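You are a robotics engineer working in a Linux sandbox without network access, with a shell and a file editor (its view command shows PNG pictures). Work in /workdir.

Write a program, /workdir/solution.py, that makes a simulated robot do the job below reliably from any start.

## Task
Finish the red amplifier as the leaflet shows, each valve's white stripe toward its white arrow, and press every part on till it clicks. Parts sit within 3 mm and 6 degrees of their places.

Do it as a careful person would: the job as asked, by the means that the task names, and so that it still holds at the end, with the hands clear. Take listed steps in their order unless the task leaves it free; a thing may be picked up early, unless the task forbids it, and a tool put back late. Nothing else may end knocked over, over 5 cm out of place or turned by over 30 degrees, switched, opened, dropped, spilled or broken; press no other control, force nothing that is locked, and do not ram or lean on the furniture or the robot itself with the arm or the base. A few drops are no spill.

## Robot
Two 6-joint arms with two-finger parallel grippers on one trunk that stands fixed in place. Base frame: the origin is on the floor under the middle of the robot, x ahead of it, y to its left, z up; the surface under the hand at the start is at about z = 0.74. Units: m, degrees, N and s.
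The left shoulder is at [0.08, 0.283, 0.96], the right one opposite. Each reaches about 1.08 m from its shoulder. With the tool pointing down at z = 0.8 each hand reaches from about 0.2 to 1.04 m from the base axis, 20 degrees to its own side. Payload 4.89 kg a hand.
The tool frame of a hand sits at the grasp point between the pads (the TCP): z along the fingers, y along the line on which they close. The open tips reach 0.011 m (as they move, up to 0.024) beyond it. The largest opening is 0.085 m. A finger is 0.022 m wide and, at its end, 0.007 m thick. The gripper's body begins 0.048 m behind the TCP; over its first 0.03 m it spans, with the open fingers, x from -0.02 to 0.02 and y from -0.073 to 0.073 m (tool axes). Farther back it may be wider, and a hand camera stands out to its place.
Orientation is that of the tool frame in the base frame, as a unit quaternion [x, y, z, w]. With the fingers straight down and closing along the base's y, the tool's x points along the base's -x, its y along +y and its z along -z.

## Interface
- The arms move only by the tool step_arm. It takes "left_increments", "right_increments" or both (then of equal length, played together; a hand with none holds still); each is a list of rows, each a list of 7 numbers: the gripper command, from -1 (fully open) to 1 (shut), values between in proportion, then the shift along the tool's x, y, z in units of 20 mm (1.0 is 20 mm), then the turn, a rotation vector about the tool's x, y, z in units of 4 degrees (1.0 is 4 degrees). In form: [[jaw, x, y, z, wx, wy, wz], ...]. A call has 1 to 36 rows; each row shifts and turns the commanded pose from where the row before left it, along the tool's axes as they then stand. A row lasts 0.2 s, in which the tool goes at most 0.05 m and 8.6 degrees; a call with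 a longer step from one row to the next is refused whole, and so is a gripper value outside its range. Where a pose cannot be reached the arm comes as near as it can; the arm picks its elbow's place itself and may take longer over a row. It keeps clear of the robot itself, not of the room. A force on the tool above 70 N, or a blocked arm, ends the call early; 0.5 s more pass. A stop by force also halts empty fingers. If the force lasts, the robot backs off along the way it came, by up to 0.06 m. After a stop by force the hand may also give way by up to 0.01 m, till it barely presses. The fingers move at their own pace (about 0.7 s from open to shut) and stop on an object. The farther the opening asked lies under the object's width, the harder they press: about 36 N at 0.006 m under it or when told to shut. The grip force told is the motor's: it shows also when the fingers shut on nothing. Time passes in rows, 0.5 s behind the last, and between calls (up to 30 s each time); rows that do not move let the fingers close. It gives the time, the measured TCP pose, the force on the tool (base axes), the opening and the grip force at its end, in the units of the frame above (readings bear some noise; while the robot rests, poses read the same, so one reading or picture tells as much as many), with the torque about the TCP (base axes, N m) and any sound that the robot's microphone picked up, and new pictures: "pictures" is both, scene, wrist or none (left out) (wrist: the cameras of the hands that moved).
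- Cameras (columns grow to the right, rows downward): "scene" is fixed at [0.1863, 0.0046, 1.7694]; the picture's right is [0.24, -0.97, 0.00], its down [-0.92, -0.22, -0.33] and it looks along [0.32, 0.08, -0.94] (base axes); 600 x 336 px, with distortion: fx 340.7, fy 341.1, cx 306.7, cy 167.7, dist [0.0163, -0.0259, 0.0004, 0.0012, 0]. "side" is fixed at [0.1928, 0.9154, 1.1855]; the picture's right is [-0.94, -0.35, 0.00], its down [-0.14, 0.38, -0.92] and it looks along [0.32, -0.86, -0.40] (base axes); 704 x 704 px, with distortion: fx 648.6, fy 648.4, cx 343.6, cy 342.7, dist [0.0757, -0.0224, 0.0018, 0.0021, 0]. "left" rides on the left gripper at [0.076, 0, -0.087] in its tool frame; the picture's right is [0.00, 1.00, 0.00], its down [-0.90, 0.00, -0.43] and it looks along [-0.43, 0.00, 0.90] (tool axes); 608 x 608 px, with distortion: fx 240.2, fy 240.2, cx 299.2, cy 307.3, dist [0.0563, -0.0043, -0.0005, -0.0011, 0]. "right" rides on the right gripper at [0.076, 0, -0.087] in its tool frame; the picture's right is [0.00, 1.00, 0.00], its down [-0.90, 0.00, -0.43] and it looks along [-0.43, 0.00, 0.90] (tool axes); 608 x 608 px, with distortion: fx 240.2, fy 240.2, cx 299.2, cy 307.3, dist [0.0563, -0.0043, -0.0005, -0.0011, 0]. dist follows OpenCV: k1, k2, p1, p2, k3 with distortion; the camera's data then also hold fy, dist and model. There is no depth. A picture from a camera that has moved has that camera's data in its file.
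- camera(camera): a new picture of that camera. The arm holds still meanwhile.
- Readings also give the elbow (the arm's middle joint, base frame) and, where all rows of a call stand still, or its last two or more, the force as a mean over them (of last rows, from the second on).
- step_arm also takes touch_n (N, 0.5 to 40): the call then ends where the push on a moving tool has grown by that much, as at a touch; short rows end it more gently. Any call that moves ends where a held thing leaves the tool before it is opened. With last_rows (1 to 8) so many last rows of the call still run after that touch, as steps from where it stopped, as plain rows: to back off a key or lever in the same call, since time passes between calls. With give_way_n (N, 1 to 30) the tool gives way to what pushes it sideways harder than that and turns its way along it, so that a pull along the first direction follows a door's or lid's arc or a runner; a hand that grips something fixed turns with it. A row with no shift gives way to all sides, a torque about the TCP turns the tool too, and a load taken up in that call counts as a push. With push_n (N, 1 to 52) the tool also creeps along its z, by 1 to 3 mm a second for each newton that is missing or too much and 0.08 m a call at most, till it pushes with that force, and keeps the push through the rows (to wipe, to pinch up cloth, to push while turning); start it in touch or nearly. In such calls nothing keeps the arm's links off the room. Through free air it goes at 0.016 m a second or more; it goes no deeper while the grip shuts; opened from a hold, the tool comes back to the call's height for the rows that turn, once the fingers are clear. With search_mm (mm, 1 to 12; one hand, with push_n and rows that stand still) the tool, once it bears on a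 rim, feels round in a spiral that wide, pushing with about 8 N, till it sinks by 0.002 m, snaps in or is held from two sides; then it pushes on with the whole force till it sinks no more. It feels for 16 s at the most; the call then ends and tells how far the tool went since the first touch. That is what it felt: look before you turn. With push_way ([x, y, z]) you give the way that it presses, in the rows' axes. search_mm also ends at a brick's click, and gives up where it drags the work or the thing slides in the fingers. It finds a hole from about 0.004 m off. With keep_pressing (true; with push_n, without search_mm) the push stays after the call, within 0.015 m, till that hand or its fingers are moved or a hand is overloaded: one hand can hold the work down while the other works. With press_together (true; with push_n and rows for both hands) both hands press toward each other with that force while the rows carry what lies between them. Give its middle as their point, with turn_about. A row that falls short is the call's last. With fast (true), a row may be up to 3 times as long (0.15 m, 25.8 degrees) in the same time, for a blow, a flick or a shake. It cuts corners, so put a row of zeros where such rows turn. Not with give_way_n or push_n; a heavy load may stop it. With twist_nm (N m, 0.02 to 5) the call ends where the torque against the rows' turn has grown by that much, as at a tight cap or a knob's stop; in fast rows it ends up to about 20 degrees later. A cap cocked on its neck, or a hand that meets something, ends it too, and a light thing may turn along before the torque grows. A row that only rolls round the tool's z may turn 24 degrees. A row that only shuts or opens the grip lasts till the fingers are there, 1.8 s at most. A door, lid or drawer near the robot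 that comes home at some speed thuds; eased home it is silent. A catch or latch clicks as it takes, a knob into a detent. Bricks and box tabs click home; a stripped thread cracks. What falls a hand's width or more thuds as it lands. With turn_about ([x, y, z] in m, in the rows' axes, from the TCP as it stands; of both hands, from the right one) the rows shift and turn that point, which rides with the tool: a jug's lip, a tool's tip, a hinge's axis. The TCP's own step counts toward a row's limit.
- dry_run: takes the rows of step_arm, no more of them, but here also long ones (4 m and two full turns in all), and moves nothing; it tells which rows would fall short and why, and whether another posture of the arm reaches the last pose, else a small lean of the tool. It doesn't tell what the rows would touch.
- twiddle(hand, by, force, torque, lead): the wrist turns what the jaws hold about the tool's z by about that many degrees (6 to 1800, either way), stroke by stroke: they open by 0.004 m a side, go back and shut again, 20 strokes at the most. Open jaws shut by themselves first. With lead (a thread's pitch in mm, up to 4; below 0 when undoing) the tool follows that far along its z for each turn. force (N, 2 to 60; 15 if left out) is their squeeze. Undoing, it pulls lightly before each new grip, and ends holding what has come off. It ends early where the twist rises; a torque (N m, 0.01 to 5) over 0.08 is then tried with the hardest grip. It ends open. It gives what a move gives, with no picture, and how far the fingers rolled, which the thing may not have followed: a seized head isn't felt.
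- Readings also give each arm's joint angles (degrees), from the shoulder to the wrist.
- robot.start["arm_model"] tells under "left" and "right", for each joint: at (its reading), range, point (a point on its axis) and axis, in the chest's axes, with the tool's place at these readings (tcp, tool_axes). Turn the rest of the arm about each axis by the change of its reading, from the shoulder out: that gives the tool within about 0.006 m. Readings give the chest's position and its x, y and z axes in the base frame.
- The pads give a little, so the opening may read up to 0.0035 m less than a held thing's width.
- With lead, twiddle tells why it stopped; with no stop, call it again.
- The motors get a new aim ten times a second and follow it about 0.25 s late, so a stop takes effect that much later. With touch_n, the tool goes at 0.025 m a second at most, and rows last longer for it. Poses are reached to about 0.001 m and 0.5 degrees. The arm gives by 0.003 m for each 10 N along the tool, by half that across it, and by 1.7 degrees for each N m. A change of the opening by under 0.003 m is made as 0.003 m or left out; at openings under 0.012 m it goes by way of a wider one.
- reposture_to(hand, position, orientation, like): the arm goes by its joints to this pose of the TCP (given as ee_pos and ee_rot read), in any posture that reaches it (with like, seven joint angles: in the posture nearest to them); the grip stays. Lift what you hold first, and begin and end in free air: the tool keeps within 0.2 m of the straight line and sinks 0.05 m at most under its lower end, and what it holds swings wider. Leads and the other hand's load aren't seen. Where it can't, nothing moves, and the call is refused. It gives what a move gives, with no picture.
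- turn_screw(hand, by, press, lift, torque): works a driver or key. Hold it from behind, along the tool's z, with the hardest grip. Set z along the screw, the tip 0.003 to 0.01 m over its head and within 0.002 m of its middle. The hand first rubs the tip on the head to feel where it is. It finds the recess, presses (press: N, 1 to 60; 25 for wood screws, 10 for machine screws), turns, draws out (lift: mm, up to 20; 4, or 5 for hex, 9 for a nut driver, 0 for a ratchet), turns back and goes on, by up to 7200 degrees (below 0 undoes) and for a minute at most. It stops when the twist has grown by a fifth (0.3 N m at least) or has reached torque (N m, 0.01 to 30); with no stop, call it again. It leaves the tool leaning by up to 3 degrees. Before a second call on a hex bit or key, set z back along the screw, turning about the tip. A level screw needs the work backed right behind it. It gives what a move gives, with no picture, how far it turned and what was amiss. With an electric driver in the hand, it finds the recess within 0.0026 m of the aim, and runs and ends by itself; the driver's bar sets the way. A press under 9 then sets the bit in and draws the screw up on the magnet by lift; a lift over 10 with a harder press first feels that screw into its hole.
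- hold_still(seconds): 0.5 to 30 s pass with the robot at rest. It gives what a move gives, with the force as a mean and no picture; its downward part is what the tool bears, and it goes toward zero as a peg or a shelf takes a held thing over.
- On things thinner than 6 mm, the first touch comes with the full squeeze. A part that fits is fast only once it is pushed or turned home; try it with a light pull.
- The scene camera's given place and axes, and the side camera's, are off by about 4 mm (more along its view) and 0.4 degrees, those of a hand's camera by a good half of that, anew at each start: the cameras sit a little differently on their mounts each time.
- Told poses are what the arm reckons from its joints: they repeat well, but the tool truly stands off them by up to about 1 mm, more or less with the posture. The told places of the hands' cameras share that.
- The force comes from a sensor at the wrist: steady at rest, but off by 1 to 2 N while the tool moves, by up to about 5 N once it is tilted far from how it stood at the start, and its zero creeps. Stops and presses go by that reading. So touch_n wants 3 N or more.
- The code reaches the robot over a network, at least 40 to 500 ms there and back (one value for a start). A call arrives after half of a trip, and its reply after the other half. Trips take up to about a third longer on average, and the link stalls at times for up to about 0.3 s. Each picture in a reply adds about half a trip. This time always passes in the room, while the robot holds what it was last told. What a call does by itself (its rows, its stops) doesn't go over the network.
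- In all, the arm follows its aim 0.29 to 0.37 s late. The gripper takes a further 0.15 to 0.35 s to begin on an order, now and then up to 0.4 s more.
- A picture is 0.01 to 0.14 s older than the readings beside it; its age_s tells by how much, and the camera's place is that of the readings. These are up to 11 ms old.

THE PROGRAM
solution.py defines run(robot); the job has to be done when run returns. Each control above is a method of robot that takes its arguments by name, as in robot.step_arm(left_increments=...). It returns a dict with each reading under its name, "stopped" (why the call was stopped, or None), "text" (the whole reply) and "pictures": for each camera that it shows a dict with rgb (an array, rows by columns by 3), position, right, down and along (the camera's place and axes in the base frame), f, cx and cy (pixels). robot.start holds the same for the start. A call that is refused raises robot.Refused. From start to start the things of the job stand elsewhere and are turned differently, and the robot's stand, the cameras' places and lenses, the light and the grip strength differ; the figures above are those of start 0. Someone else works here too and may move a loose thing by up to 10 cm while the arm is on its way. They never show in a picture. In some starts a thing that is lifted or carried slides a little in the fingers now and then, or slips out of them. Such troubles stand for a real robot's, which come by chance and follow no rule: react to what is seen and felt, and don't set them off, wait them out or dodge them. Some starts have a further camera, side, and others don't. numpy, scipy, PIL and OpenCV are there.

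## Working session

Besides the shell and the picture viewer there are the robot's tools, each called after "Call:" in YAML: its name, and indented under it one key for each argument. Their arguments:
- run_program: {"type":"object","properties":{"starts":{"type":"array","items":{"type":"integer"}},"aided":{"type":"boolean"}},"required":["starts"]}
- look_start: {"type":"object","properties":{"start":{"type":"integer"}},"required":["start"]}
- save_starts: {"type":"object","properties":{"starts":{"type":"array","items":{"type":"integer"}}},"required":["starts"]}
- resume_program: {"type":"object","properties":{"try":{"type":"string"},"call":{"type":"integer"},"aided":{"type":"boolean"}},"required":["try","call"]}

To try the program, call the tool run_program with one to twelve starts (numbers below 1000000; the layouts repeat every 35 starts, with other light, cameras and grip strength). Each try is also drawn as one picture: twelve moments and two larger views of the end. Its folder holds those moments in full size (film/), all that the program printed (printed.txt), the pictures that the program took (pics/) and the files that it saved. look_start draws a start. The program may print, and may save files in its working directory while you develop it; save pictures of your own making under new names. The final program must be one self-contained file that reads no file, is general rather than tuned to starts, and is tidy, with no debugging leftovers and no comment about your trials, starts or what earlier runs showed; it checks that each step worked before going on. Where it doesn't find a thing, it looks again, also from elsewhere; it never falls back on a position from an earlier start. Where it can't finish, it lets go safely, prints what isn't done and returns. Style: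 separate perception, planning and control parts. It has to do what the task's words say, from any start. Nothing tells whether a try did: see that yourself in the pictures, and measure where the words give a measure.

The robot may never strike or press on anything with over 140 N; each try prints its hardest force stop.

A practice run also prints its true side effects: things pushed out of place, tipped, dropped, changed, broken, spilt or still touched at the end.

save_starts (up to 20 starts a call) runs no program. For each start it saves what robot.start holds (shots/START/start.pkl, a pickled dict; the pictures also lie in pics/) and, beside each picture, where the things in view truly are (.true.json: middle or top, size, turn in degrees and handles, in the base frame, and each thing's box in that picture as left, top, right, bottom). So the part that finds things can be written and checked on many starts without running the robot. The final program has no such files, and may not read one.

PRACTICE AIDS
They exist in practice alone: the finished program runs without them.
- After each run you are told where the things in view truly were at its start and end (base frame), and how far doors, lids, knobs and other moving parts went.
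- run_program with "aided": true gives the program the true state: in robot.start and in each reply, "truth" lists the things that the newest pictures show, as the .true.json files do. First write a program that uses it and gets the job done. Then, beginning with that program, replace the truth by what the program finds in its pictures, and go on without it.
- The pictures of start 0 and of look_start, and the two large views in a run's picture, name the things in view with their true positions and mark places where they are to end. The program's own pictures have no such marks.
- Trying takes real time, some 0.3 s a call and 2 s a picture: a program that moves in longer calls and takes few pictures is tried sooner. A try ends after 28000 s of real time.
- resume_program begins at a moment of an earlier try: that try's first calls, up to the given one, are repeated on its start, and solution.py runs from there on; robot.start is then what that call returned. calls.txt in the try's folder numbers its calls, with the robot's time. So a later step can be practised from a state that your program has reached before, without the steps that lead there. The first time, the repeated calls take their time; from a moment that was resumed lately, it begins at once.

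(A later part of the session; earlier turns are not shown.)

```bash
cd /workdir/dev; wc -l src/*; cat mk.sh; cat src/00_head* src/05_pose* src/10_shapes* src/12_parts*
```

```text
   63 src/00_head.py
   41 src/05_pose.py
  113 src/10_shapes.py
  104 src/12_parts.py
  190 src/20_view.py
  262 src/22_match.py
   92 src/24_parts.py
  112 src/26_held.py
   91 src/28_bench.py
  128 src/30_body.py
   94 src/32_grasp.py
  124 src/34_plan.py
  145 src/50_arm.py
  355 src/60_job.py
 1914 total
cd /workdir/dev; cat src/*.py "$@" > ../solution.py; python -c "import ast;ast.parse(open('/workdir/solution.py').read())"
"""Finish the valve amplifier: valves, shields, knobs and the jack adapter, in the leaflet's order.

The file has four parts: the shapes of the things, perception, planning and control.
Lengths are in metres and angles in degrees, all in the base frame unless said otherwise.
"""
from copy import copy
from dataclasses import dataclass, replace
from functools import lru_cache
from itertools import cycle, groupby, islice, product

import cv2
import numpy as np
from scipy.ndimage import distance_transform_edt, gaussian_filter, gaussian_filter1d, map_coordinates
from scipy.optimize import least_squares
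from scipy.spatial.transform import Rotation

MM = 0.001
UP = np.array([0.0, 0.0, 1.0])
ASKEW = np.array([0.61, 0.73, 0.31])    # a direction that no axis of interest takes
TABLE = 0.74
HANDS = ("left", "right")
SIDE = {"left": 1, "right": -1}
OTHER = {"left": "right", "right": "left"}


def unit(v):
    v = np.asarray(v, float)
    return v / np.maximum(np.linalg.norm(v, axis=-1, keepdims=True), 1e-12)


def dot(a, b):
    return np.sum(a * b, axis=-1)


def turn(axis, angle):
    """Rotation matrices about axes by angles; both may be stacks."""
    return Rotation.from_rotvec(unit(axis) * np.radians(angle)[..., None]).as_matrix()


def frame(z, x):
    """Rotation matrices with the given z axis and an x axis as near to x as can be."""
    z, x = np.broadcast_arrays(unit(z), np.asarray(x, float))
    x = unit(x - z * dot(x, z)[..., None])
    return np.stack([x, np.cross(z, x), z], axis=-1)


def direction(bearing, lean=90.0):
    """Unit vectors that lean from straight up toward a bearing."""
    b, t = np.broadcast_arrays(np.radians(bearing), np.radians(lean))
    return np.stack([np.sin(t) * np.cos(b), np.sin(t) * np.sin(b), np.cos(t)], axis=-1)


def bearing_of(v):
    return np.degrees(np.arctan2(v[..., 1], v[..., 0]))


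def angle_between(a, b):
    return np.degrees(np.arccos(np.clip(dot(unit(a), unit(b)), -1, 1)))


def wrap(angle):
    return (angle + 180) % 360 - 180

class Placed:
    """What has a centre and a rotation. Both may be stacks."""

    @property
    def axis(self):
        return self.rotation[..., 2]

    def at(self, points):
        """Points given in its own frame, in the base frame."""
        points = np.asarray(points, float)
        return (self.centre if points.ndim == 1 else self.centre[..., None, :]) + points @ self.rotation.mT

    def local(self, points):
        return (points - self.centre) @ self.rotation

    def shifted(self, shift):
        return replace(self, centre=self.centre + shift)

    def ahead(self, distance):
        return self.shifted(self.axis * distance)

    def rolled(self, angle):
        return replace(self, rotation=self.rotation @ turn(UP, angle))

    def inverse(self):
        return Pose(-np.einsum("...ji,...j->...i", self.rotation, self.centre), self.rotation.mT)

    def __matmul__(self, inner):
        return replace(inner, centre=self.centre + np.einsum("...ij,...j->...i", self.rotation, inner.centre),
                       rotation=self.rotation @ inner.rotation)


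@dataclass(eq=False)
class Pose(Placed):
    centre: np.ndarray
    rotation: np.ndarray

    def __getitem__(self, index):
        return Pose(self.centre[index], self.rotation[index])



# ---------------------------------------------------------------------------------------------
# Shapes of the things. Their figures are given in mm, in each thing's own frame.
# A sample is a row: point, tangent, and the way along z that it must face to be seen (or zero).
# ---------------------------------------------------------------------------------------------

def line(a, b, n):
    a, b = np.array(a, float), np.array(b, float)
    return [[*(a + (b - a) * (i + 0.5) / n) * MM, *unit(b - a), 0] for i in range(n)]


def polygon(corners, z, n):
    return [s for a, b in zip(corners, [*corners[1:], corners[0]]) for s in line((*a, z), (*b, z), n)]


def rectangle(x0, x1, y0, y1, z, n):
    return polygon([(x0, y0), (x1, y0), (x1, y1), (x0, y1)], z, n)


def arc(centre, radius, n, span=(0, 360), facing=0):
    angles = span[0] + (np.arange(n) + 0.5) / n * (span[1] - span[0])
    return [[*(centre + radius * direction(a)) * MM, *direction(a + 90), facing] for a in angles]


def spots(xs, ys, zs, facing=0):
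    return [[*np.multiply(point, MM), 0, 0, 0, facing] for point in product(xs, ys, zs)]


class Shape:
    """What a thing looks like and what room it takes.

    A cue is (layer of the picture, weight seen side-on, weight seen along z, samples). A fixture is made of
    boxes (x0, x1, y0, y1, z0, z1). A round part has a radius and a length; its z runs from foot to head.
    """

    def __init__(self, name, cues, boxes=(), radius=0.0, length=0.0):
        self.name, self.radius, self.length = name, radius * MM, length * MM
        self.boxes = np.reshape(boxes, (-1, 3, 2)) * MM
        self.cues = {}
        for layer, side_on, end_on, samples in cues:
            rows = [[*sample, side_on / len(samples), end_on / len(samples)] for sample in samples]
            self.cues[layer] = np.float32([*self.cues.get(layer, []), *rows])


def fixture(name, edges, colours, boxes):
    return Shape(name, [(layer, weight, weight, samples) for layer, weight, samples in [("edge", 1.1, edges), *colours]],
                 boxes)


DECK, RIM = 43, 55.5
SOCKET_X, SOCKET_Y, CONTROL_Y = (-64, 0, 64), 7, -51

AMPLIFIER_OUTLINE = (
    rectangle(-105, 105, -90, 90, DECK, 20)
    + [s for x, y in product((-97, 97), (-82, 82)) for s in arc((x, y, 44.6), 2.5, 8)]
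    + [s for x in SOCKET_X for s in polygon([(x, -10.3), (x - 4, -18.9), (x + 4, -18.9)], 43.3, 3)]
    + [s for x in SOCKET_X for s in arc((x, SOCKET_Y, RIM), 13.1, 16)]
    + [s for x in SOCKET_X[:2] for s in arc((x, CONTROL_Y, 45.8), 6.35, 6, span=(-30, 330))]
    + arc((64, CONTROL_Y, 45.7), 8.7, 16))
AMPLIFIER_BOXES = [(-105, 105, -90, 90, 0, DECK), (-78, 78, 48, 88, 0, 88), (-77, 77, -6, 20, 0, RIM),
                   (-72, 72, -58, -44, 0, 57)]
AMPLIFIER = fixture("amplifier", AMPLIFIER_OUTLINE,
                    [("red", 1.0, spots((-92, -32, 32, 92), (-62, -25, 25), [DECK])),
                     ("red", -0.5, spots((-60, -20, 20, 60), (60, 72), [88]))], AMPLIFIER_BOXES)
AMPLIFIER_EDGES = fixture("amplifier", AMPLIFIER_OUTLINE, [], AMPLIFIER_BOXES)


def board(name, x, y, z, edges, colours=(), boxes=()):
    around = spots((-x - 12, x + 12), (-70, 0, 70), [z]) + spots((-40, 0, 40), (-y - 12, y + 12), [z])
    return fixture(name, rectangle(-x, x, -y, y, z, 16) + edges,
                   [("wood", 0.7, spots(np.linspace(8 - x, x - 8, 4), np.linspace(8 - y, y - 8, 5), [z])),
                    ("wood", -0.7, around), *colours], [(-x, x, -y, y, 0, z), *boxes])


VALVE_BOARD = board("valve board", 70, 105, 14, [s for y in (-70, 0, 70) for s in arc((-35, y, 14), 7, 6)])
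KNOB_BOARD = board("knob board", 60, 100, 10, rectangle(-20, 20, 50, 90, 42, 5),
                   [("gold", 0.25, spots((-3, 3), (67, 73), [55]))], [(-20, 20, 50, 90, 0, 42)])


def leaflet():
    """A card that leans back by 30 degrees. Its origin lies under its lowest middle picture."""
    lean = turn([1, 0, 0], 60)

    def on_card(samples):
        return [[*(lean @ s[:3] - [0, 0.02, 0]), *(lean @ s[3:6]), 0] for s in samples]

    return fixture("leaflet", on_card(rectangle(-210, 210, 3, 305, 0, 16) + rectangle(96, 175.5, 14, 82, 0, 5)),
                   [("red", 1, on_card(spots((-150, -125, -15, 10, 120, 145), (28, 115, 203), [0]))),
                    ("red", -1, on_card(spots((-195, -70, 75, 195), (28, 115, 203), [0])))],
                   [(-210, 210, z * 0.577 - 21, 175, 0, z + 19) for z in range(0, 265, 19)])


LEAFLET = leaflet()


# A round part is drawn as seen from its +x side.

def flanks(radius, z0, z1, n, taper=0.0):
    return [s for side in (-1, 1) for s in line((0, side * radius, z0), (0, side * (radius - taper), z1), n)]


def hatch(x, half_width, count, z0, z1, n):
    return [s for y in np.linspace(-half_width, half_width, count) for s in line((x, y, z0), (x, y, z1), n)]


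def near_arcs(radius, zs, n):
    return [s for z in zs for s in arc((0, 0, z), radius, n, (-75, 75))]


def far_arc(radius, z, n):
    return arc((0, 0, z), radius, n, (90, 270), np.sign(z))


def valve(name, length):
    h = length / 2
    plate = np.linspace(22 - h, h - 19, 4)
    return Shape(name, [
        ("edge", 0.40, 0.40, flanks(10.5, 8 - h, h - 8, 8)),
        ("edge", 0.77, 0.22, flanks(10.3, h - 7.5, h - 3, 2, 2.5) + flanks(7.8, h - 3, h, 2, 5.5)),
        ("edge", 0.33, 0.30, near_arcs(10, [h - 7.5], 6)),
        ("edge", 0.03, 0.89, far_arc(10.3, h - 7.5, 6)),
        ("edge", 0.33, 0.28, flanks(6.3, 19 - h, h - 16, 4)),
        ("edge", 0.35, 0.08, flanks(5.8, 1 - h, 17 - h, 3)),
        ("edge", 0.15, -0.05, flanks(2, 1 - h, 17 - h, 3)),
        ("edge", 0.71, 0.42, near_arcs(10, [7 - h], 6)),
        ("edge", 0.36, -0.01, near_arcs(6, [-h], 4)),
        ("edge", 0.52, 0.26, near_arcs(9.3, [19 - h], 4)),
        ("edge", 0.34, 0.10, near_arcs(10.5, [20 - h], 6)),
        ("edge", -0.28, -0.17, near_arcs(9, plate, 2)),
        ("edge", 0.42, 0.21, hatch(9, 7, 5, 21 - h, h - 8, 4)),
        ("edge", -0.22, -0.15, flanks(10.5, -h - 16, -h - 3, 2) + flanks(6, -h - 16, -h - 3, 2)),
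        ("edge", -0.26, -0.03, flanks(10.5, h - 3, h + 2, 2)),
        ("bright line", 0.26, -0.08, near_arcs(9.3, [18 - h], 6)),
        ("bright line", 0.19, 0.25, near_arcs(9.3, [h - 15], 6)),
        ("bright line", 0.60, 0.23, flanks(5.5, 1 - h, 17 - h, 3) + flanks(2, 1 - h, 17 - h, 3)),
        ("dark line", 0.31, 0.16, hatch(3, 6, 7, -h, 7 - h, 2)),
        ("dark", 0.08, 0.21, spots([2], (-5, 0, 5), (h - 6, h - 3))),
        ("dark", -0.24, -0.24, spots([0], (-3, 3), (4 - h, 9 - h, 14 - h))),
        ("stark", 0.31, 0.21, spots([2], (-4, 0, 4), (h - 12, h - 7, h - 3))),
        ("stark", -0.28, 0.12, spots([0], (-4, 4), (h + 6, h + 12))),
        ("stark", -0.18, -0.02, spots([0], (-4, 4), (-h - 5, -h - 10))),
        ("white", 0.21, -0.12, spots([9], (-6, -2, 2, 6), np.linspace(22 - h, h - 8, 3))),
        ("white", 0.22, 0.12, spots([7], (-4, 0, 4), [h - 4])),
        ("white", -0.31, -0.27, spots([9], (-6, -2, 2, 6), (8 - h, 14 - h))),
        ("white", -0.39, -0.18, spots([0], (-17, 17), plate) + spots([0], (-4, 4), (h + 10, -h - 7))),
        ("busy", 0.57, 0.45, spots([0], (-4, 4), (4 - h, 12 - h))),
        ("busy", 0.47, 0.50, spots([0], (-4, 4), (h - 12, h - 4))),
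        ("busy", 0.58, 0.51, spots([0], (-4, 4), plate)),
        ("busy", -0.38, -0.11, spots([0], (-20, 20), plate) + spots([0], (-4, 4), (h + 13, -h - 10))),
        ("busy", -0.28, 0.24, spots([0], (-4, 4), (h + 6, h + 10))),
        ("tinted", -0.48, -0.03, spots([0], (-3, 3), plate)),
        ("seen", -1.25, -1.01, spots([0], [0], (-h, -h / 3, h / 3, h))),
    ], radius=10.5, length=length)


def shield(name, length):
    h = length / 2
    plain = np.linspace(17 - h, h - 14, 4)
    return Shape(name, [
        ("edge", 0.43, 0.33, flanks(16, -h, h, 10)),
        ("edge", 0.50, 0.33, near_arcs(16, [h], 8)),
        ("edge", 0.09, 0.16, far_arc(16, h, 8)),
        ("edge", 0.40, 0.27, near_arcs(16, [-h], 8)),
        ("edge", 0.07, 0.10, far_arc(16, -h, 8)),
        ("edge", 0.18, 0.24, arc((0, 0, h), 5.5, 6, facing=1)),
        ("edge", -0.25, -0.04, near_arcs(16, plain, 3)),
        ("edge", 0.28, 0.06, line((15, -5, 14 - h), (15, -5, h - 11), 3) + line((15, 5, 14 - h), (15, 5, h - 11), 3)),
        ("edge", -0.30, -0.17, flanks(16, h + 3, h + 16, 2) + flanks(16, -h - 16, -h - 3, 2)),
        ("dark line", 0.45, 0.20, near_arcs(16, [12.5 - h], 6)),
        ("dark line", 0.42, 0.23, near_arcs(16, (h - 6.2, h - 9.3), 6)),
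        ("dark line", -0.46, -0.14, near_arcs(16, (5 - h, 8 - h), 4)),
        ("dark line", -0.29, -0.07, near_arcs(16, [h - 14], 6)),
        ("bright line", 0.02, -0.01, near_arcs(16, [h - 7.7], 6)),
        ("pale", 0.18, 0.06, spots([15], (-6, 0, 6), np.linspace(4 - h, h - 3, 4))),
        ("tinted", -0.11, 0.02, spots([15], (-6, 0, 6), np.linspace(4 - h, h - 3, 4))),
        ("dark", 0.11, 0.16, spots((-2, 2), [0], [h], 1)),
        ("dark", 0.11, 0.18, spots((-7, 7), (-7, 7), [-h], -1)),
        ("dark", -0.20, -0.15, spots((-7, 7), (-7, 7), [h], 1)),
        ("busy", 0.14, 0.07, spots([15], (-5, 5), (h - 8, 12 - h))),
        ("busy", 0.06, 0.03, spots([0], (-25, 25), plain)),
        ("seen", -0.62, -0.44, spots([0], (-14, 14), (-h, 0, h))),
    ], radius=16, length=length)


def knob(name, radius, colour):
    inner = (-0.45 * radius, 0.45 * radius)
    return Shape(name, [
        ("edge", 0.44, 0.40, flanks(radius, -9, 9, 5)),
        ("edge", 0.54, 0.49, near_arcs(radius, [9], 10)),
        ("edge", 0.46, 0.60, far_arc(radius, 9, 10)),
        ("edge", 0.44, 0.40, near_arcs(radius, [-9], 10)),
        ("edge", 0.14, 0.18, far_arc(radius, -9, 10)),
        ("edge", 0.13, 0.11, arc((0, 0, -9), 4, 8, facing=-1)),
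        ("edge", -0.07, -0.14, arc((0, 0, 9), 4, 8, facing=1)),
        (colour, 0.23, 0.20, spots(inner, inner, [7])),
        (colour, -0.04, -0.08, spots([0.8 * radius], inner, (-4, 4))),
        ("tinted", -0.13, -0.15, spots(inner, inner, [7])),
        ("busy", -0.17, -0.35, spots((-3, 3), (-3, 3), [9], 1)),
        ("busy", 0.00, 0.02, spots((-3, 3), (-3, 3), [-9], -1)),
        ("seen", -0.47, -0.51, spots((-radius, radius), (-radius, radius), [0])),
    ], radius=radius, length=18)


SHORT_VALVE, TALL_VALVE = valve("short valve", 49), valve("tall valve", 71)
SHORT_SHIELD, TALL_SHIELD = shield("short shield", 50), shield("tall shield", 72)
VOLUME_KNOB, TONE_KNOB = knob("volume knob", 17, "pale"), knob("tone knob", 12, "dark")
JACK = Shape("jack adapter", [
    ("edge", 0.8, 0.8, flanks(6.3, 4, 27, 6) + near_arcs(6.3, [27], 10) + far_arc(6.3, 27, 10)),
    ("edge", 0.3, 0.0, flanks(3.2, -24, 2, 5) + near_arcs(6.3, [4], 4)),
    ("edge", -0.2, 0.0, flanks(6.3, -12, 1, 3) + flanks(6.3, 30, 40, 3)),
    ("edge", 0.1, 0.1, arc((0, 0, 27), 1.8, 6, facing=1)),
    ("gold", 0.5, 0.5, spots([3], (-3, 3), (8, 14, 20))),
    ("gold", -0.3, -0.3, spots([0], (-11, 11), (8, 20))),
    ("seen", -0.3, -0.3, spots([0], [0], (4, 27))),
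], radius=6.3, length=54)
VALVES, SHIELDS, KNOBS = (SHORT_VALVE, TALL_VALVE), (SHORT_SHIELD, TALL_SHIELD), (VOLUME_KNOB, TONE_KNOB)
KIT = [SHORT_VALVE, TALL_VALVE, TALL_VALVE, SHORT_SHIELD, TALL_SHIELD, TALL_SHIELD, VOLUME_KNOB, TONE_KNOB, JACK]
```

```bash
cd /workdir/dev; cat src/20_view* src/22_match*
```

```text
# ---------------------------------------------------------------------------------------------
# Perception
# ---------------------------------------------------------------------------------------------

CLEAR_ROWS = 338    # a hand camera sees past the open fingers down to this row
LINES = ("edge", "dark line", "bright line")
COLOURS = ("red", "wood", "tinted", "pale", "dark", "white", "brown", "gold")


class View:
    """One undistorted, white-balanced picture with its camera's pose and its edge and colour maps."""

    def __init__(self, picture, mount=np.zeros(6), rows=CLEAR_ROWS):
        self.lens = np.array([[picture["f"], 0, picture["cx"]],
                              [0, picture.get("fy", picture["f"]), picture["cy"]], [0, 0, 1]])
        axes = np.array([picture["right"], picture["down"], picture["along"]], float).T
        self.told = np.array(picture["position"], float), Rotation.from_matrix(axes).as_matrix()
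        self.set_mount(mount)
        rgb = np.ascontiguousarray(picture["rgb"])
        dist = np.array(picture.get("dist", np.zeros(5)), float)
        maps = cv2.initUndistortRectifyMap(self.lens, dist, None, self.lens, (rgb.shape[1], rows), cv2.CV_32FC1)
        self.rgb = self.balance(cv2.remap(rgb.astype(np.float32), *maps, cv2.INTER_CUBIC).clip(0, 255))
        inside = cv2.remap(np.ones(rgb.shape[:2], np.float32), *maps, cv2.INTER_LINEAR) > 0.999
        self.valid = cv2.erode(np.float32(inside), np.ones((7, 7)), borderValue=0)
        self.layers = {}

    def set_mount(self, mount):
        """Correct the told pose by a shift (m) and a turn (rad) in the camera's own axes."""
        eye, axes = self.told
        self.eye = eye + axes @ mount[:3]
        self.axes = axes @ Rotation.from_rotvec(mount[3:]).as_matrix()
        self.matrix = self.lens @ self.axes.T

    @staticmethod
    def balance(rgb):
        """Scale the channels so that the commonest pale colour, the table's, is a middle grey."""
        small = cv2.resize(rgb, None, fx=0.25, fy=0.25, interpolation=cv2.INTER_AREA).reshape(-1, 3) + 1
        tint = np.log(small[:, ::2] / small[:, 1:2])
        pale = (small[:, 1] > 50) & (small.max(1) < 240)
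        centre = np.zeros(2)
        for radius in (0.25, 0.15, 0.08, 0.05):
            near = pale & (np.linalg.norm(tint - centre, axis=1) < radius)
            if near.sum() < 50:
                return rgb
            centre = np.median(tint[near], axis=0)
        gain = 150 / np.clip(np.percentile(small[near, 1], 70), 80, 200)
        even = rgb * np.float32(gain * np.exp([-centre[0], 0, -centre[1]]))
        glare = np.clip((rgb - 235) / 15, 0, 1)
        return even + glare * (even.max(-1, keepdims=True) - even)

    def without(self, things):
        """This view with the parts of the picture that show the given things blanked out."""
        rows, columns = np.mgrid[1.5:self.valid.shape[0]:4, 1.5:self.valid.shape[1]:4]
        points = self.cast(columns + 1j * rows, TABLE + MM)
        back, free = unit(self.eye - points), np.ones(rows.shape, bool)
        for _ in range(8):
            gap = clearance(points, things)
            free &= gap > 3 * MM
            points += back * np.clip(gap, 8 * MM, 0.04)[..., None]
        return self.masked(cv2.resize(np.float32(free), self.valid.shape[::-1]) > 0.5)

    def masked(self, keep):
        view = copy(self)
        view.valid, view.layers = self.valid * keep, {"slope": self.layer("slope")}
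        return view

    def of_hand(self, tool, fingers):
        """This view in a gripper's tool frame. A finger that stands in front gives no marks, and takes none away."""
        view = copy(self)
        view.told = tool.local(self.eye), tool.rotation.T @ self.axes
        view.set_mount(np.zeros(6))
        keep = np.ones(self.valid.shape, np.uint8)
        for corners in fingers:
            if unit(view.eye)[1] * np.sign(corners[0, 1]) > 0.3:
                pixels = view.project(corners)
                cv2.fillConvexPoly(keep, cv2.convexHull(np.int32([pixels.real + 0.5, pixels.imag + 0.5]).T), 0)
        view = view.masked(keep)
        view.layers["seen"] = self.valid
        return view

    def project(self, points):
        """Pixels of points, as complex numbers: column + 1j * row."""
        q = (points - self.eye) @ self.matrix.T
        depth = np.maximum(q[..., 2], 1e-3)
        return (q[..., 0] + 1j * q[..., 1]) / depth

    def cast(self, pixels, height):
        """Where the rays through pixels meet the level plane at a height."""
        ray = np.stack([pixels.real, pixels.imag, np.ones(np.shape(pixels))], -1) @ np.linalg.inv(self.matrix).T
        return self.eye + ray * ((height - self.eye[2]) / np.minimum(ray[..., 2], -1e-3))[..., None]

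    def read(self, layer, pixels):
        """A layer's values at pixels; zero outside the picture."""
        image = self.layer(layer)
        flat = np.ravel(pixels).astype(np.complex64)
        grid = np.resize(flat, (flat.size // 1024 + 1, 1024)).view(np.float32).reshape(-1, 1024, 2)
        values = cv2.remap(image, grid, None, cv2.INTER_LINEAR)
        return values.reshape(-1, *image.shape[2:])[:flat.size].reshape(np.shape(pixels) + image.shape[2:])

    def edge_at(self, points, tangents):
        """How plainly edges run through points along their tangents: up to 1, and below 0 if they run across."""
        pixels = self.project(points)
        along = (self.project(points + MM * tangents) - pixels) ** 2
        edge = self.read(("blurred", "edge", 0.6), pixels)
        return -(edge[..., 0] * along.real + edge[..., 1] * along.imag) / (np.abs(along) + 1e-9)

    def layer(self, name):
        if name not in self.layers:
            kind, *arguments = name if isinstance(name, tuple) else (name,)
            image = self.colour(kind) if kind in COLOURS else getattr(self, "make_" + kind.replace(" ", "_"))(*arguments)
            self.layers[name] = np.float32(image * (self.valid[..., None] if image.ndim == 3 else self.valid))
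        return self.layers[name]

    def make_seen(self):
        return self.valid

    def make_clear(self):
        return self.valid

    def make_light(self):
        return self.rgb.min(-1)

    def make_stark(self):
        """How much lighter or darker each pixel is than the ground round it."""
        light = cv2.GaussianBlur(self.rgb, (0, 0), 0.8).max(-1).clip(0, 255)
        ground = cv2.medianBlur(np.uint8(light), 61)
        return np.clip((np.abs(np.log((light + 10) / (ground + 10.0))) - 0.08) / 0.4, 0, 1)

    def make_slope(self):
        """Gradient of lightness and of two tints, in units of the picture's grain: 3 x (dx, dy)."""
        r, g, b = np.log(self.rgb + 25).transpose(2, 0, 1)
        slopes = []
        for channel, blur, floor in (((r + 2 * g + b) / 4, 0.7, 0.012), (r - g, 1.1, 0.012), (g - b, 1.1, 0.012)):
            smooth = cv2.GaussianBlur(channel, (0, 0), blur)
            dx, dy = cv2.Scharr(smooth, -1, 1, 0) / 32, cv2.Scharr(smooth, -1, 0, 1) / 32
            grain = np.median(np.hypot(dx, dy)[self.valid > 0])
            slopes += [d / np.hypot(floor, 2.5 * grain) for d in (dx, dy)]
        return np.dstack(slopes)

    def make_edge(self):
        """Thinned edges as vectors of doubled angle, of length 0 (faint) to 1 (plain)."""
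        slope = self.layer("slope")
        doubled = ((slope[..., 0::2] + 1j * slope[..., 1::2]) ** 2).sum(-1)
        size = np.abs(doubled) + 1e-6
        across = np.sqrt(doubled / size)
        columns, rows = np.meshgrid(*(np.arange(n, dtype=np.float32) for n in size.shape[::-1]))
        beside = [cv2.remap(size, columns + k * across.real, rows + k * across.imag, cv2.INTER_LINEAR)
                  for k in (-1.5, 1.5)]
        crest = np.clip(2 * (size - np.maximum(*beside)) / size + 0.5, 0, 1)
        sharp = np.maximum(size - np.minimum(*beside), 0)
        edge = doubled / size * crest * sharp / (sharp + 1)
        return np.dstack([edge.real, edge.imag])

    def make_dark_line(self, sign=1):
        """Thin dark lines, in the same form as the edges."""
        dx, dy = sign * self.layer("slope")[..., :2].transpose(2, 0, 1)
        xx, yy, xy = (cv2.Scharr(d, -1, *order) / 32 for d, order in ((dx, (1, 0)), (dy, (0, 1)), (dx, (0, 1))))
        doubled = xx - yy + 2j * xy
        depth = np.maximum(np.minimum(np.abs(doubled), xx + yy) - 0.5 * np.hypot(dx, dy), 0) ** 2
        lines = doubled / (np.abs(doubled) + 1e-6) * depth / (depth + 0.5)
        return np.dstack([lines.real, lines.imag])

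    def make_bright_line(self):
        return self.make_dark_line(-1)

    def make_blurred(self, kind, blur):
        marks = cv2.GaussianBlur(self.layer(kind), (0, 0), blur) * np.hypot(1, 1.5 * blur)
        return marks / np.maximum(np.linalg.norm(marks, axis=-1, keepdims=True), 1)

    def make_busy(self):
        return cv2.GaussianBlur(np.linalg.norm(self.layer(("blurred", "edge", 1.0)), axis=-1) ** 2, (0, 0), 2)

    def colour(self, name):
        """How well each pixel has the colour of that name, from 0 to 1."""
        r, g, b = np.log(cv2.GaussianBlur(self.rgb, (0, 0), 0.8) + 10).transpose(2, 0, 1)

        def above(value, low, high):
            return np.clip((value - low) / (high - low), 0, 1)

        tinted = above(np.hypot(r - g, g - b), 0.1, 0.22)
        return {"red": lambda: above(r - g, 0.1, 0.3) * above(r - g - 2 * np.abs(g - b), 0, 0.15),
                "wood": lambda: above(g - b, 0.09, 0.18) * above(r - g, -0.1, -0.04) * above(g - b - r + g, -0.1, 0),
                "white": lambda: (1 - tinted) * above(g - cv2.blur(g, (41, 41)), 0.1, 0.35),
                "brown": lambda: above(r - b, 0.1, 0.25) * above(-r, -4.9, -4.7) * above(g - b, 0, 0.05),
                "gold": lambda: above(g - b - np.abs(r - g) / 2, 0.35, 0.6),
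                "tinted": lambda: tinted,
                "pale": lambda: (1 - tinted) * above(g, 4.2, 4.6),
                "dark": lambda: above(-np.maximum(r, g), -4.9, -4.3)}[name]()


@dataclass(eq=False)
class Thing(Placed):
    """A shape at a place. For a round part only the z axis of the rotation counts."""
    shape: Shape
    centre: np.ndarray
    rotation: np.ndarray
    score: float = 0.0

    def distance(self, points):
        """Signed distance of points from the thing's solid body."""
        p = self.local(points)
        if self.shape.radius:
            return box_distance(np.stack([np.hypot(p[..., 0], p[..., 1]) - self.shape.radius,
                                          np.abs(p[..., 2]) - self.shape.length / 2], -1))
        return np.min([box_distance(np.maximum(box[:, 0] - p, p - box[:, 1])) for box in self.shape.boxes], axis=0)


class Patch:
    """An area of a level grid, as a solid that stands `height` over the table."""

    def __init__(self, grid, area, height):
        self.corner, self.step, self.top = grid[0, 0, :2], grid[1, 0, 0] - grid[0, 0, 0], TABLE + height
        self.gap = np.where(area, 0.5 - distance_transform_edt(area), distance_transform_edt(~area) - 0.5) * self.step
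        self.gap += not area.any()

    def distance(self, points):
        cells = np.moveaxis((points[..., :2] - self.corner) / self.step, -1, 0)
        gap = map_coordinates(self.gap, cells.reshape(2, -1), order=1, mode="nearest").reshape(cells.shape[1:])
        return box_distance(np.stack([gap, points[..., 2] - self.top], -1))


def box_distance(excess):
    return np.linalg.norm(np.maximum(excess, 0), axis=-1) + np.minimum(excess.max(-1), 0)


def clearance(points, things):
    return np.min([np.full(np.shape(points)[:-1], 1.0)] + [thing.distance(points) for thing in things], axis=0)


BLURS = np.array([0.6, 1.0, 1.6, 2.5, 4.0, 6.0])


def match(shape, views, centres, rotations, slack, stride=1):
    """How well the views bear out each of a stack of poses, with marks allowed to be `slack` off."""
    total, sight = np.zeros(len(centres)), np.zeros(len(centres))
    for view in views:
        index = np.flatnonzero(view.read("seen", view.project(centres)) + (not shape.radius))
        for chunk in np.array_split(index, len(index) // 4000 + 1) if len(index) else []:
            score, trust = match_view(shape, view, centres[chunk], rotations[chunk], slack, stride)
            total[chunk] += trust * score
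            sight[chunk] += trust
    return total / (sight + (0.6 if shape.radius else 0.3))


def match_view(shape, view, centres, rotations, slack, stride):
    """Scores of poses in one view, and the trust that this view deserves for each."""
    offset = view.eye - centres
    distance = np.linalg.norm(offset, axis=1)
    axes = frame(rotations[:, :, 2], offset + 1e-6) if shape.radius else rotations
    matrix, origin = np.float32(view.matrix @ axes), np.float32(-offset @ view.matrix.T)
    eye = np.float32(np.einsum("ni,nij->nj", offset, axes))
    blur = BLURS[np.argmin(np.abs(np.log(BLURS * np.median(distance) / (slack * view.lens[0, 0]))))]

    def pixels_of(points):
        x, y, z = (matrix[:, k] @ np.float32(points.T) + origin[:, k, None] for k in range(3))
        return (x + 1j * y) / np.maximum(z, 1e-3)

    sight = np.float32(unit(eye))
    scores = seen = 0
    for layer, samples in shape.cues.items():
        every = stride if len(samples) > 8 * stride else 1
        points, tangents, facing, weights = np.split(samples[every // 2::every], [3, 6, 7], axis=1)
        pixels = pixels_of(points)
        if layer in LINES:
            x, y, z = (matrix[:, k] @ tangents.T for k in range(3))
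            along = (x + 1j * y - pixels * z) ** 2
            marks = view.read(("blurred", layer, blur), pixels)
            values = -(marks[..., 0] * along.real + marks[..., 1] * along.imag) / (np.abs(along) + 1e-9)
            values *= np.sqrt(np.maximum(1 - (sight @ tangents.T) ** 2, 0))
        else:
            values = view.read(layer, pixels)
        scores += every * (values * (eye[:, 2:] * facing.T >= points[:, 2] * facing.T)) @ weights
        if layer == "edge":
            seen = view.read("seen", pixels).mean(1)
    end_on = sight[:, 2] ** 2
    trust = np.maximum(2.5 * seen - 1.5, 0) if shape.radius else seen    # a part counts only where most of it shows
    return (scores[:, 0] * (1 - end_on) + scores[:, 1] * end_on) / np.maximum(seen, 0.1), trust ** 2 / distance


def score_of(thing, views, slack=MM):
    return match(thing.shape, views, thing.centre[None], thing.rotation[None], slack)[0]


def refine(things, views, spread, sway, rounds=12, slack=None, free=False):
    """Improve poses of one shape by a narrowing random search.

    They shift by about `spread` and turn by about `sway`: on the level, or if `free` in every way.
    """
    shape, count, tries = things[0].shape, len(things), 60 if free else 30
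    centres, rotations = np.array([t.centre for t in things]), np.array([t.rotation for t in things])
    random = np.random.default_rng(0)
    for scale in np.geomspace(1, 0.12, rounds):
        shift, twist = random.normal(size=(2, count, tries, 3)) * scale
        shift[:, 0] = twist[:, 0] = 0
        if not free:
            shift[..., 2] = twist[..., :2] = 0
        tried = centres[:, None] + shift * spread
        turned = Rotation.from_rotvec(twist.reshape(-1, 3) * sway, degrees=True).as_matrix()
        turned = turned.reshape(count, tries, 3, 3) @ rotations[:, None]
        scores = match(shape, views, tried.reshape(-1, 3), turned.reshape(-1, 3, 3),
                       max(spread * scale * 0.8, slack or 0.5 * MM)).reshape(count, tries)
        best = np.arange(count), scores.argmax(1)
        centres, rotations = tried[best], turned[best]
    return [Thing(shape, c, r, s) for c, r, s in zip(centres, rotations, scores[best])]


def best_apart(scores, centres, count, gap):
    """Indices of the best few poses that lie at least `gap` from each other."""
    scores, chosen = np.array(scores, float), []
    while len(chosen) < count and np.isfinite(scores).any():
        chosen.append(int(scores.argmax()))
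        scores[np.linalg.norm(centres - centres[chosen[-1]], axis=-1) < gap] = -np.inf
    return chosen


def level_grid(step, height, middle=(0.6, 0.0), half=(0.45, 0.75)):
    xs, ys = (np.arange(m - h, m + h, step) for m, h in zip(middle, half))
    return np.stack([*np.meshgrid(xs, ys, indexing="ij"), np.full((len(xs), len(ys)), height)], -1)


def top_map(views, layer, grid):
    """A layer's mean over the views, as it lies on a level grid."""
    pixels = [view.project(grid) for view in views]
    seen = sum(view.read("seen", p) for view, p in zip(views, pixels))
    return sum(view.read(layer, p) for view, p in zip(views, pixels)) / np.maximum(seen, 0.5)


def find_floor(views):
    """The area beyond the table: the table is the rectangle with the most pale top and the least brown floor in it."""
    step = 5 * MM
    grid = level_grid(step, TABLE)
    floorlike = top_map(views, "brown", grid) - 0.4 * top_map(views, "pale", grid) - 0.1 * top_map(views, "seen", grid)

    def outside(bearing):
        depths = [np.int32((2 + grid @ direction(bearing + 90 * side)) / step + 0.5) for side in range(4)]
        cuts = np.array([depth < np.median(depth[floorlike < -0.3]) - 0.1 / step for depth in depths])
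        for side in [0, 1, 2, 3] * 2:
            cuts[side] = False
            gains = np.cumsum(np.bincount(depths[side].ravel(), (floorlike * ~cuts.any(0)).ravel()))
            cuts[side] = (depths[side] <= gains.argmax()) & (gains.max() > 100)
        return cuts.any(0)

    return Patch(grid, max(map(outside, range(90)), key=lambda area: floorlike[area].sum()), 0)


def find_clutter(views):
    """Other work that stands on the table, from views in which all known things are blanked out."""
    grid = level_grid(6 * MM, TABLE)
    area = np.uint8(top_map(views, "tinted", grid + 0.01 * UP) > 0.5)
    for operation, size in ((cv2.MORPH_OPEN, 3), (cv2.MORPH_CLOSE, 7), (cv2.MORPH_OPEN, 11)):
        area = cv2.morphologyEx(area, operation, np.ones((size, size)))
    return Patch(grid, area > 0, 0.04)


def find_litter(views):
    """Wherever the table is not bare."""
    grid = level_grid(6 * MM, TABLE)
    marks = top_map(views, "busy", grid) + top_map(views, "tinted", grid) + 1 - top_map(views, "seen", grid)
    return Patch(grid, cv2.blur(marks, (3, 3)) > 0.15, 0.01)


def find_fixture(shape, views, floor, colour, height, size, known=()):
    """The best pose of an upright thing, sought around the free squares that have most of its colour."""
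    step = 0.012
    grid = level_grid(step, TABLE)
    share = top_map(views, colour, grid + height * UP) * (clearance(grid, known) > 0.02)
    share *= floor.distance(grid) > 0
    share, grid = cv2.blur(share, (round(size / step) | 1,) * 2).ravel(), grid.reshape(-1, 3)
    peaks = grid[best_apart(share, grid, 6 if known else 2, size)]
    places = grid[np.linalg.norm(grid[:, None] - peaks, axis=-1).min(1) < 0.045]
    yaws = turn(UP, np.arange(0, 360, 10.0))
    centres, rotations = np.repeat(places, len(yaws), 0), np.tile(yaws, (len(places), 1, 1))

    def oddness(centre, rotation):    # the kit stands around the amplifier, and the leaflet faces it
        away = centre - known[0].centre if known else np.zeros(3)
        faces_away = (shape is LEAFLET) * (dot(away, rotation[..., 1]) < 0)
        return 3 * np.maximum(np.linalg.norm(away, axis=-1) - 0.36, 0) + faces_away

    scores = match(shape, views, centres, rotations, 8 * MM, 3) - oddness(centres, rotations)
    seeds = best_apart(scores, np.hstack([centres, 0.1 * rotations[:, :, 0]]), 10, 0.03)
    found = refine([Thing(shape, centres[i], rotations[i]) for i in seeds], views, 7 * MM, 4, slack=2 * MM)
    found += [replace(turned, score=score_of(turned, views, 2 * MM)) for turned in (thing.rolled(180.0) for thing in found)]
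    return max(found, key=lambda thing: thing.score - oddness(thing.centre, thing.rotation))


def snap_to_edges(view, points, tangents, reach):
    """For edge samples: the nearest like edge within `reach` pixels, the normal and the edge's strength."""
    pixels = view.project(points)
    normal = 1j * (view.project(points + 1e-4 * tangents) - pixels)
    normal /= np.abs(normal) + 1e-12
    steps = np.arange(-reach - 0.5, reach + 0.6, 0.5)
    slope = view.read("slope", pixels[:, None] + steps * normal[:, None])
    along = (slope[..., 0::2] + 1j * slope[..., 1::2]) / normal[:, None, None]
    size = np.sqrt(np.maximum(np.sum(along.real ** 2 - along.imag ** 2, -1), 0))
    before, middle, after = size[:, :-2], size[:, 1:-1], size[:, 2:]
    strength = middle / (middle + 2) * (middle > before) * (middle >= after)
    pick = np.arange(len(points)), np.argmax(strength * np.exp(-0.5 * (steps[1:-1] / reach) ** 2), 1)
    vertex = 0.25 * (before - after)[pick] / np.minimum((before - 2 * middle + after)[pick], -1e-6)
    found = pixels + (steps[1:-1][pick[1]] + vertex.clip(-0.5, 0.5)) * normal
    return found, normal, strength[pick] * view.read("seen", pixels)


def plain_edges(view, amplifier):
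    """Points and tangents of the amplifier's edges that neither its transformer hides nor a side wall confounds."""
    points, tangents = np.split(AMPLIFIER.cues["edge"][:, :6], 2, axis=1)
    sight = unit(amplifier.local(view.eye) - points)
    hidden = amplifier.distance(amplifier.at(points + sight * np.linspace(0.02, 0.06, 9)[:, None, None])).min(0) < 2 * MM
    walled = np.isclose(points[:, 2], DECK * MM) & (dot(sight, np.cross(tangents, UP)) > -0.02)
    return points[~hidden & ~walled], tangents[~hidden & ~walled]


def agreement(view, amplifier):
    """How well the amplifier's edges show where they should; a middling value if the view holds few of them."""
    points, tangents = plain_edges(view, amplifier)
    points, tangents = amplifier.at(points), tangents @ amplifier.rotation.T
    return (view.edge_at(points, tangents).sum() + 7) / (view.read("seen", view.project(points)).sum() + 15)


def fit_amplifier(amplifier, views, calibrate=False):
    """Fit the amplifier's pose to its edges; if asked, also the camera's seat on its mount.

    The first view has to show it whole. The score tells how well the edges agree in the worst view.
    """
    scale = np.array([MM, MM, 2 * MM] + [np.radians(0.1)] * 3)

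    def posed(x):
        if calibrate:
            for view in views:
                view.set_mount(x[3:] * scale)
        return Thing(AMPLIFIER, amplifier.centre + [x[0] * MM, x[1] * MM, 0], turn(UP, x[2]) @ amplifier.rotation)

    x = np.zeros(9 if calibrate else 3)
    seeds = [replace(amplifier, shape=AMPLIFIER_EDGES)] * 5
    guesses = [max(refine(seeds, [view], 4 * MM, 1), key=lambda guess: agreement(view, guess))
               for view in views[:None if calibrate else 1]]
    edges = [plain_edges(view, amplifier) for view in views]
    for reach in (3, 2.5, 2, 1.5, 1.5):
        snaps = [snap_to_edges(view, guess.at(points), tangents @ guess.rotation.T, reach)
                 for view, guess, (points, tangents) in zip(views, cycle(guesses), edges)]

        def misfit(x):
            thing = posed(x)
            gaps = np.concatenate([((view.project(thing.at(points)) - found) / normal).real * strength
                                   for view, (points, _), (found, normal, strength) in zip(views, edges, snaps)])
            return np.append(gaps / (1 + (gaps / (0.25 * reach)) ** 2) ** 0.35, 0.2 * x[3:])

        x = least_squares(misfit, x, max_nfev=20).x
        guesses = [posed(x)]
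    thing = posed(x)
    thing.score = min(agreement(view, thing) for view in views)
    return thing, x[3:] * scale[:len(x) - 3]
```

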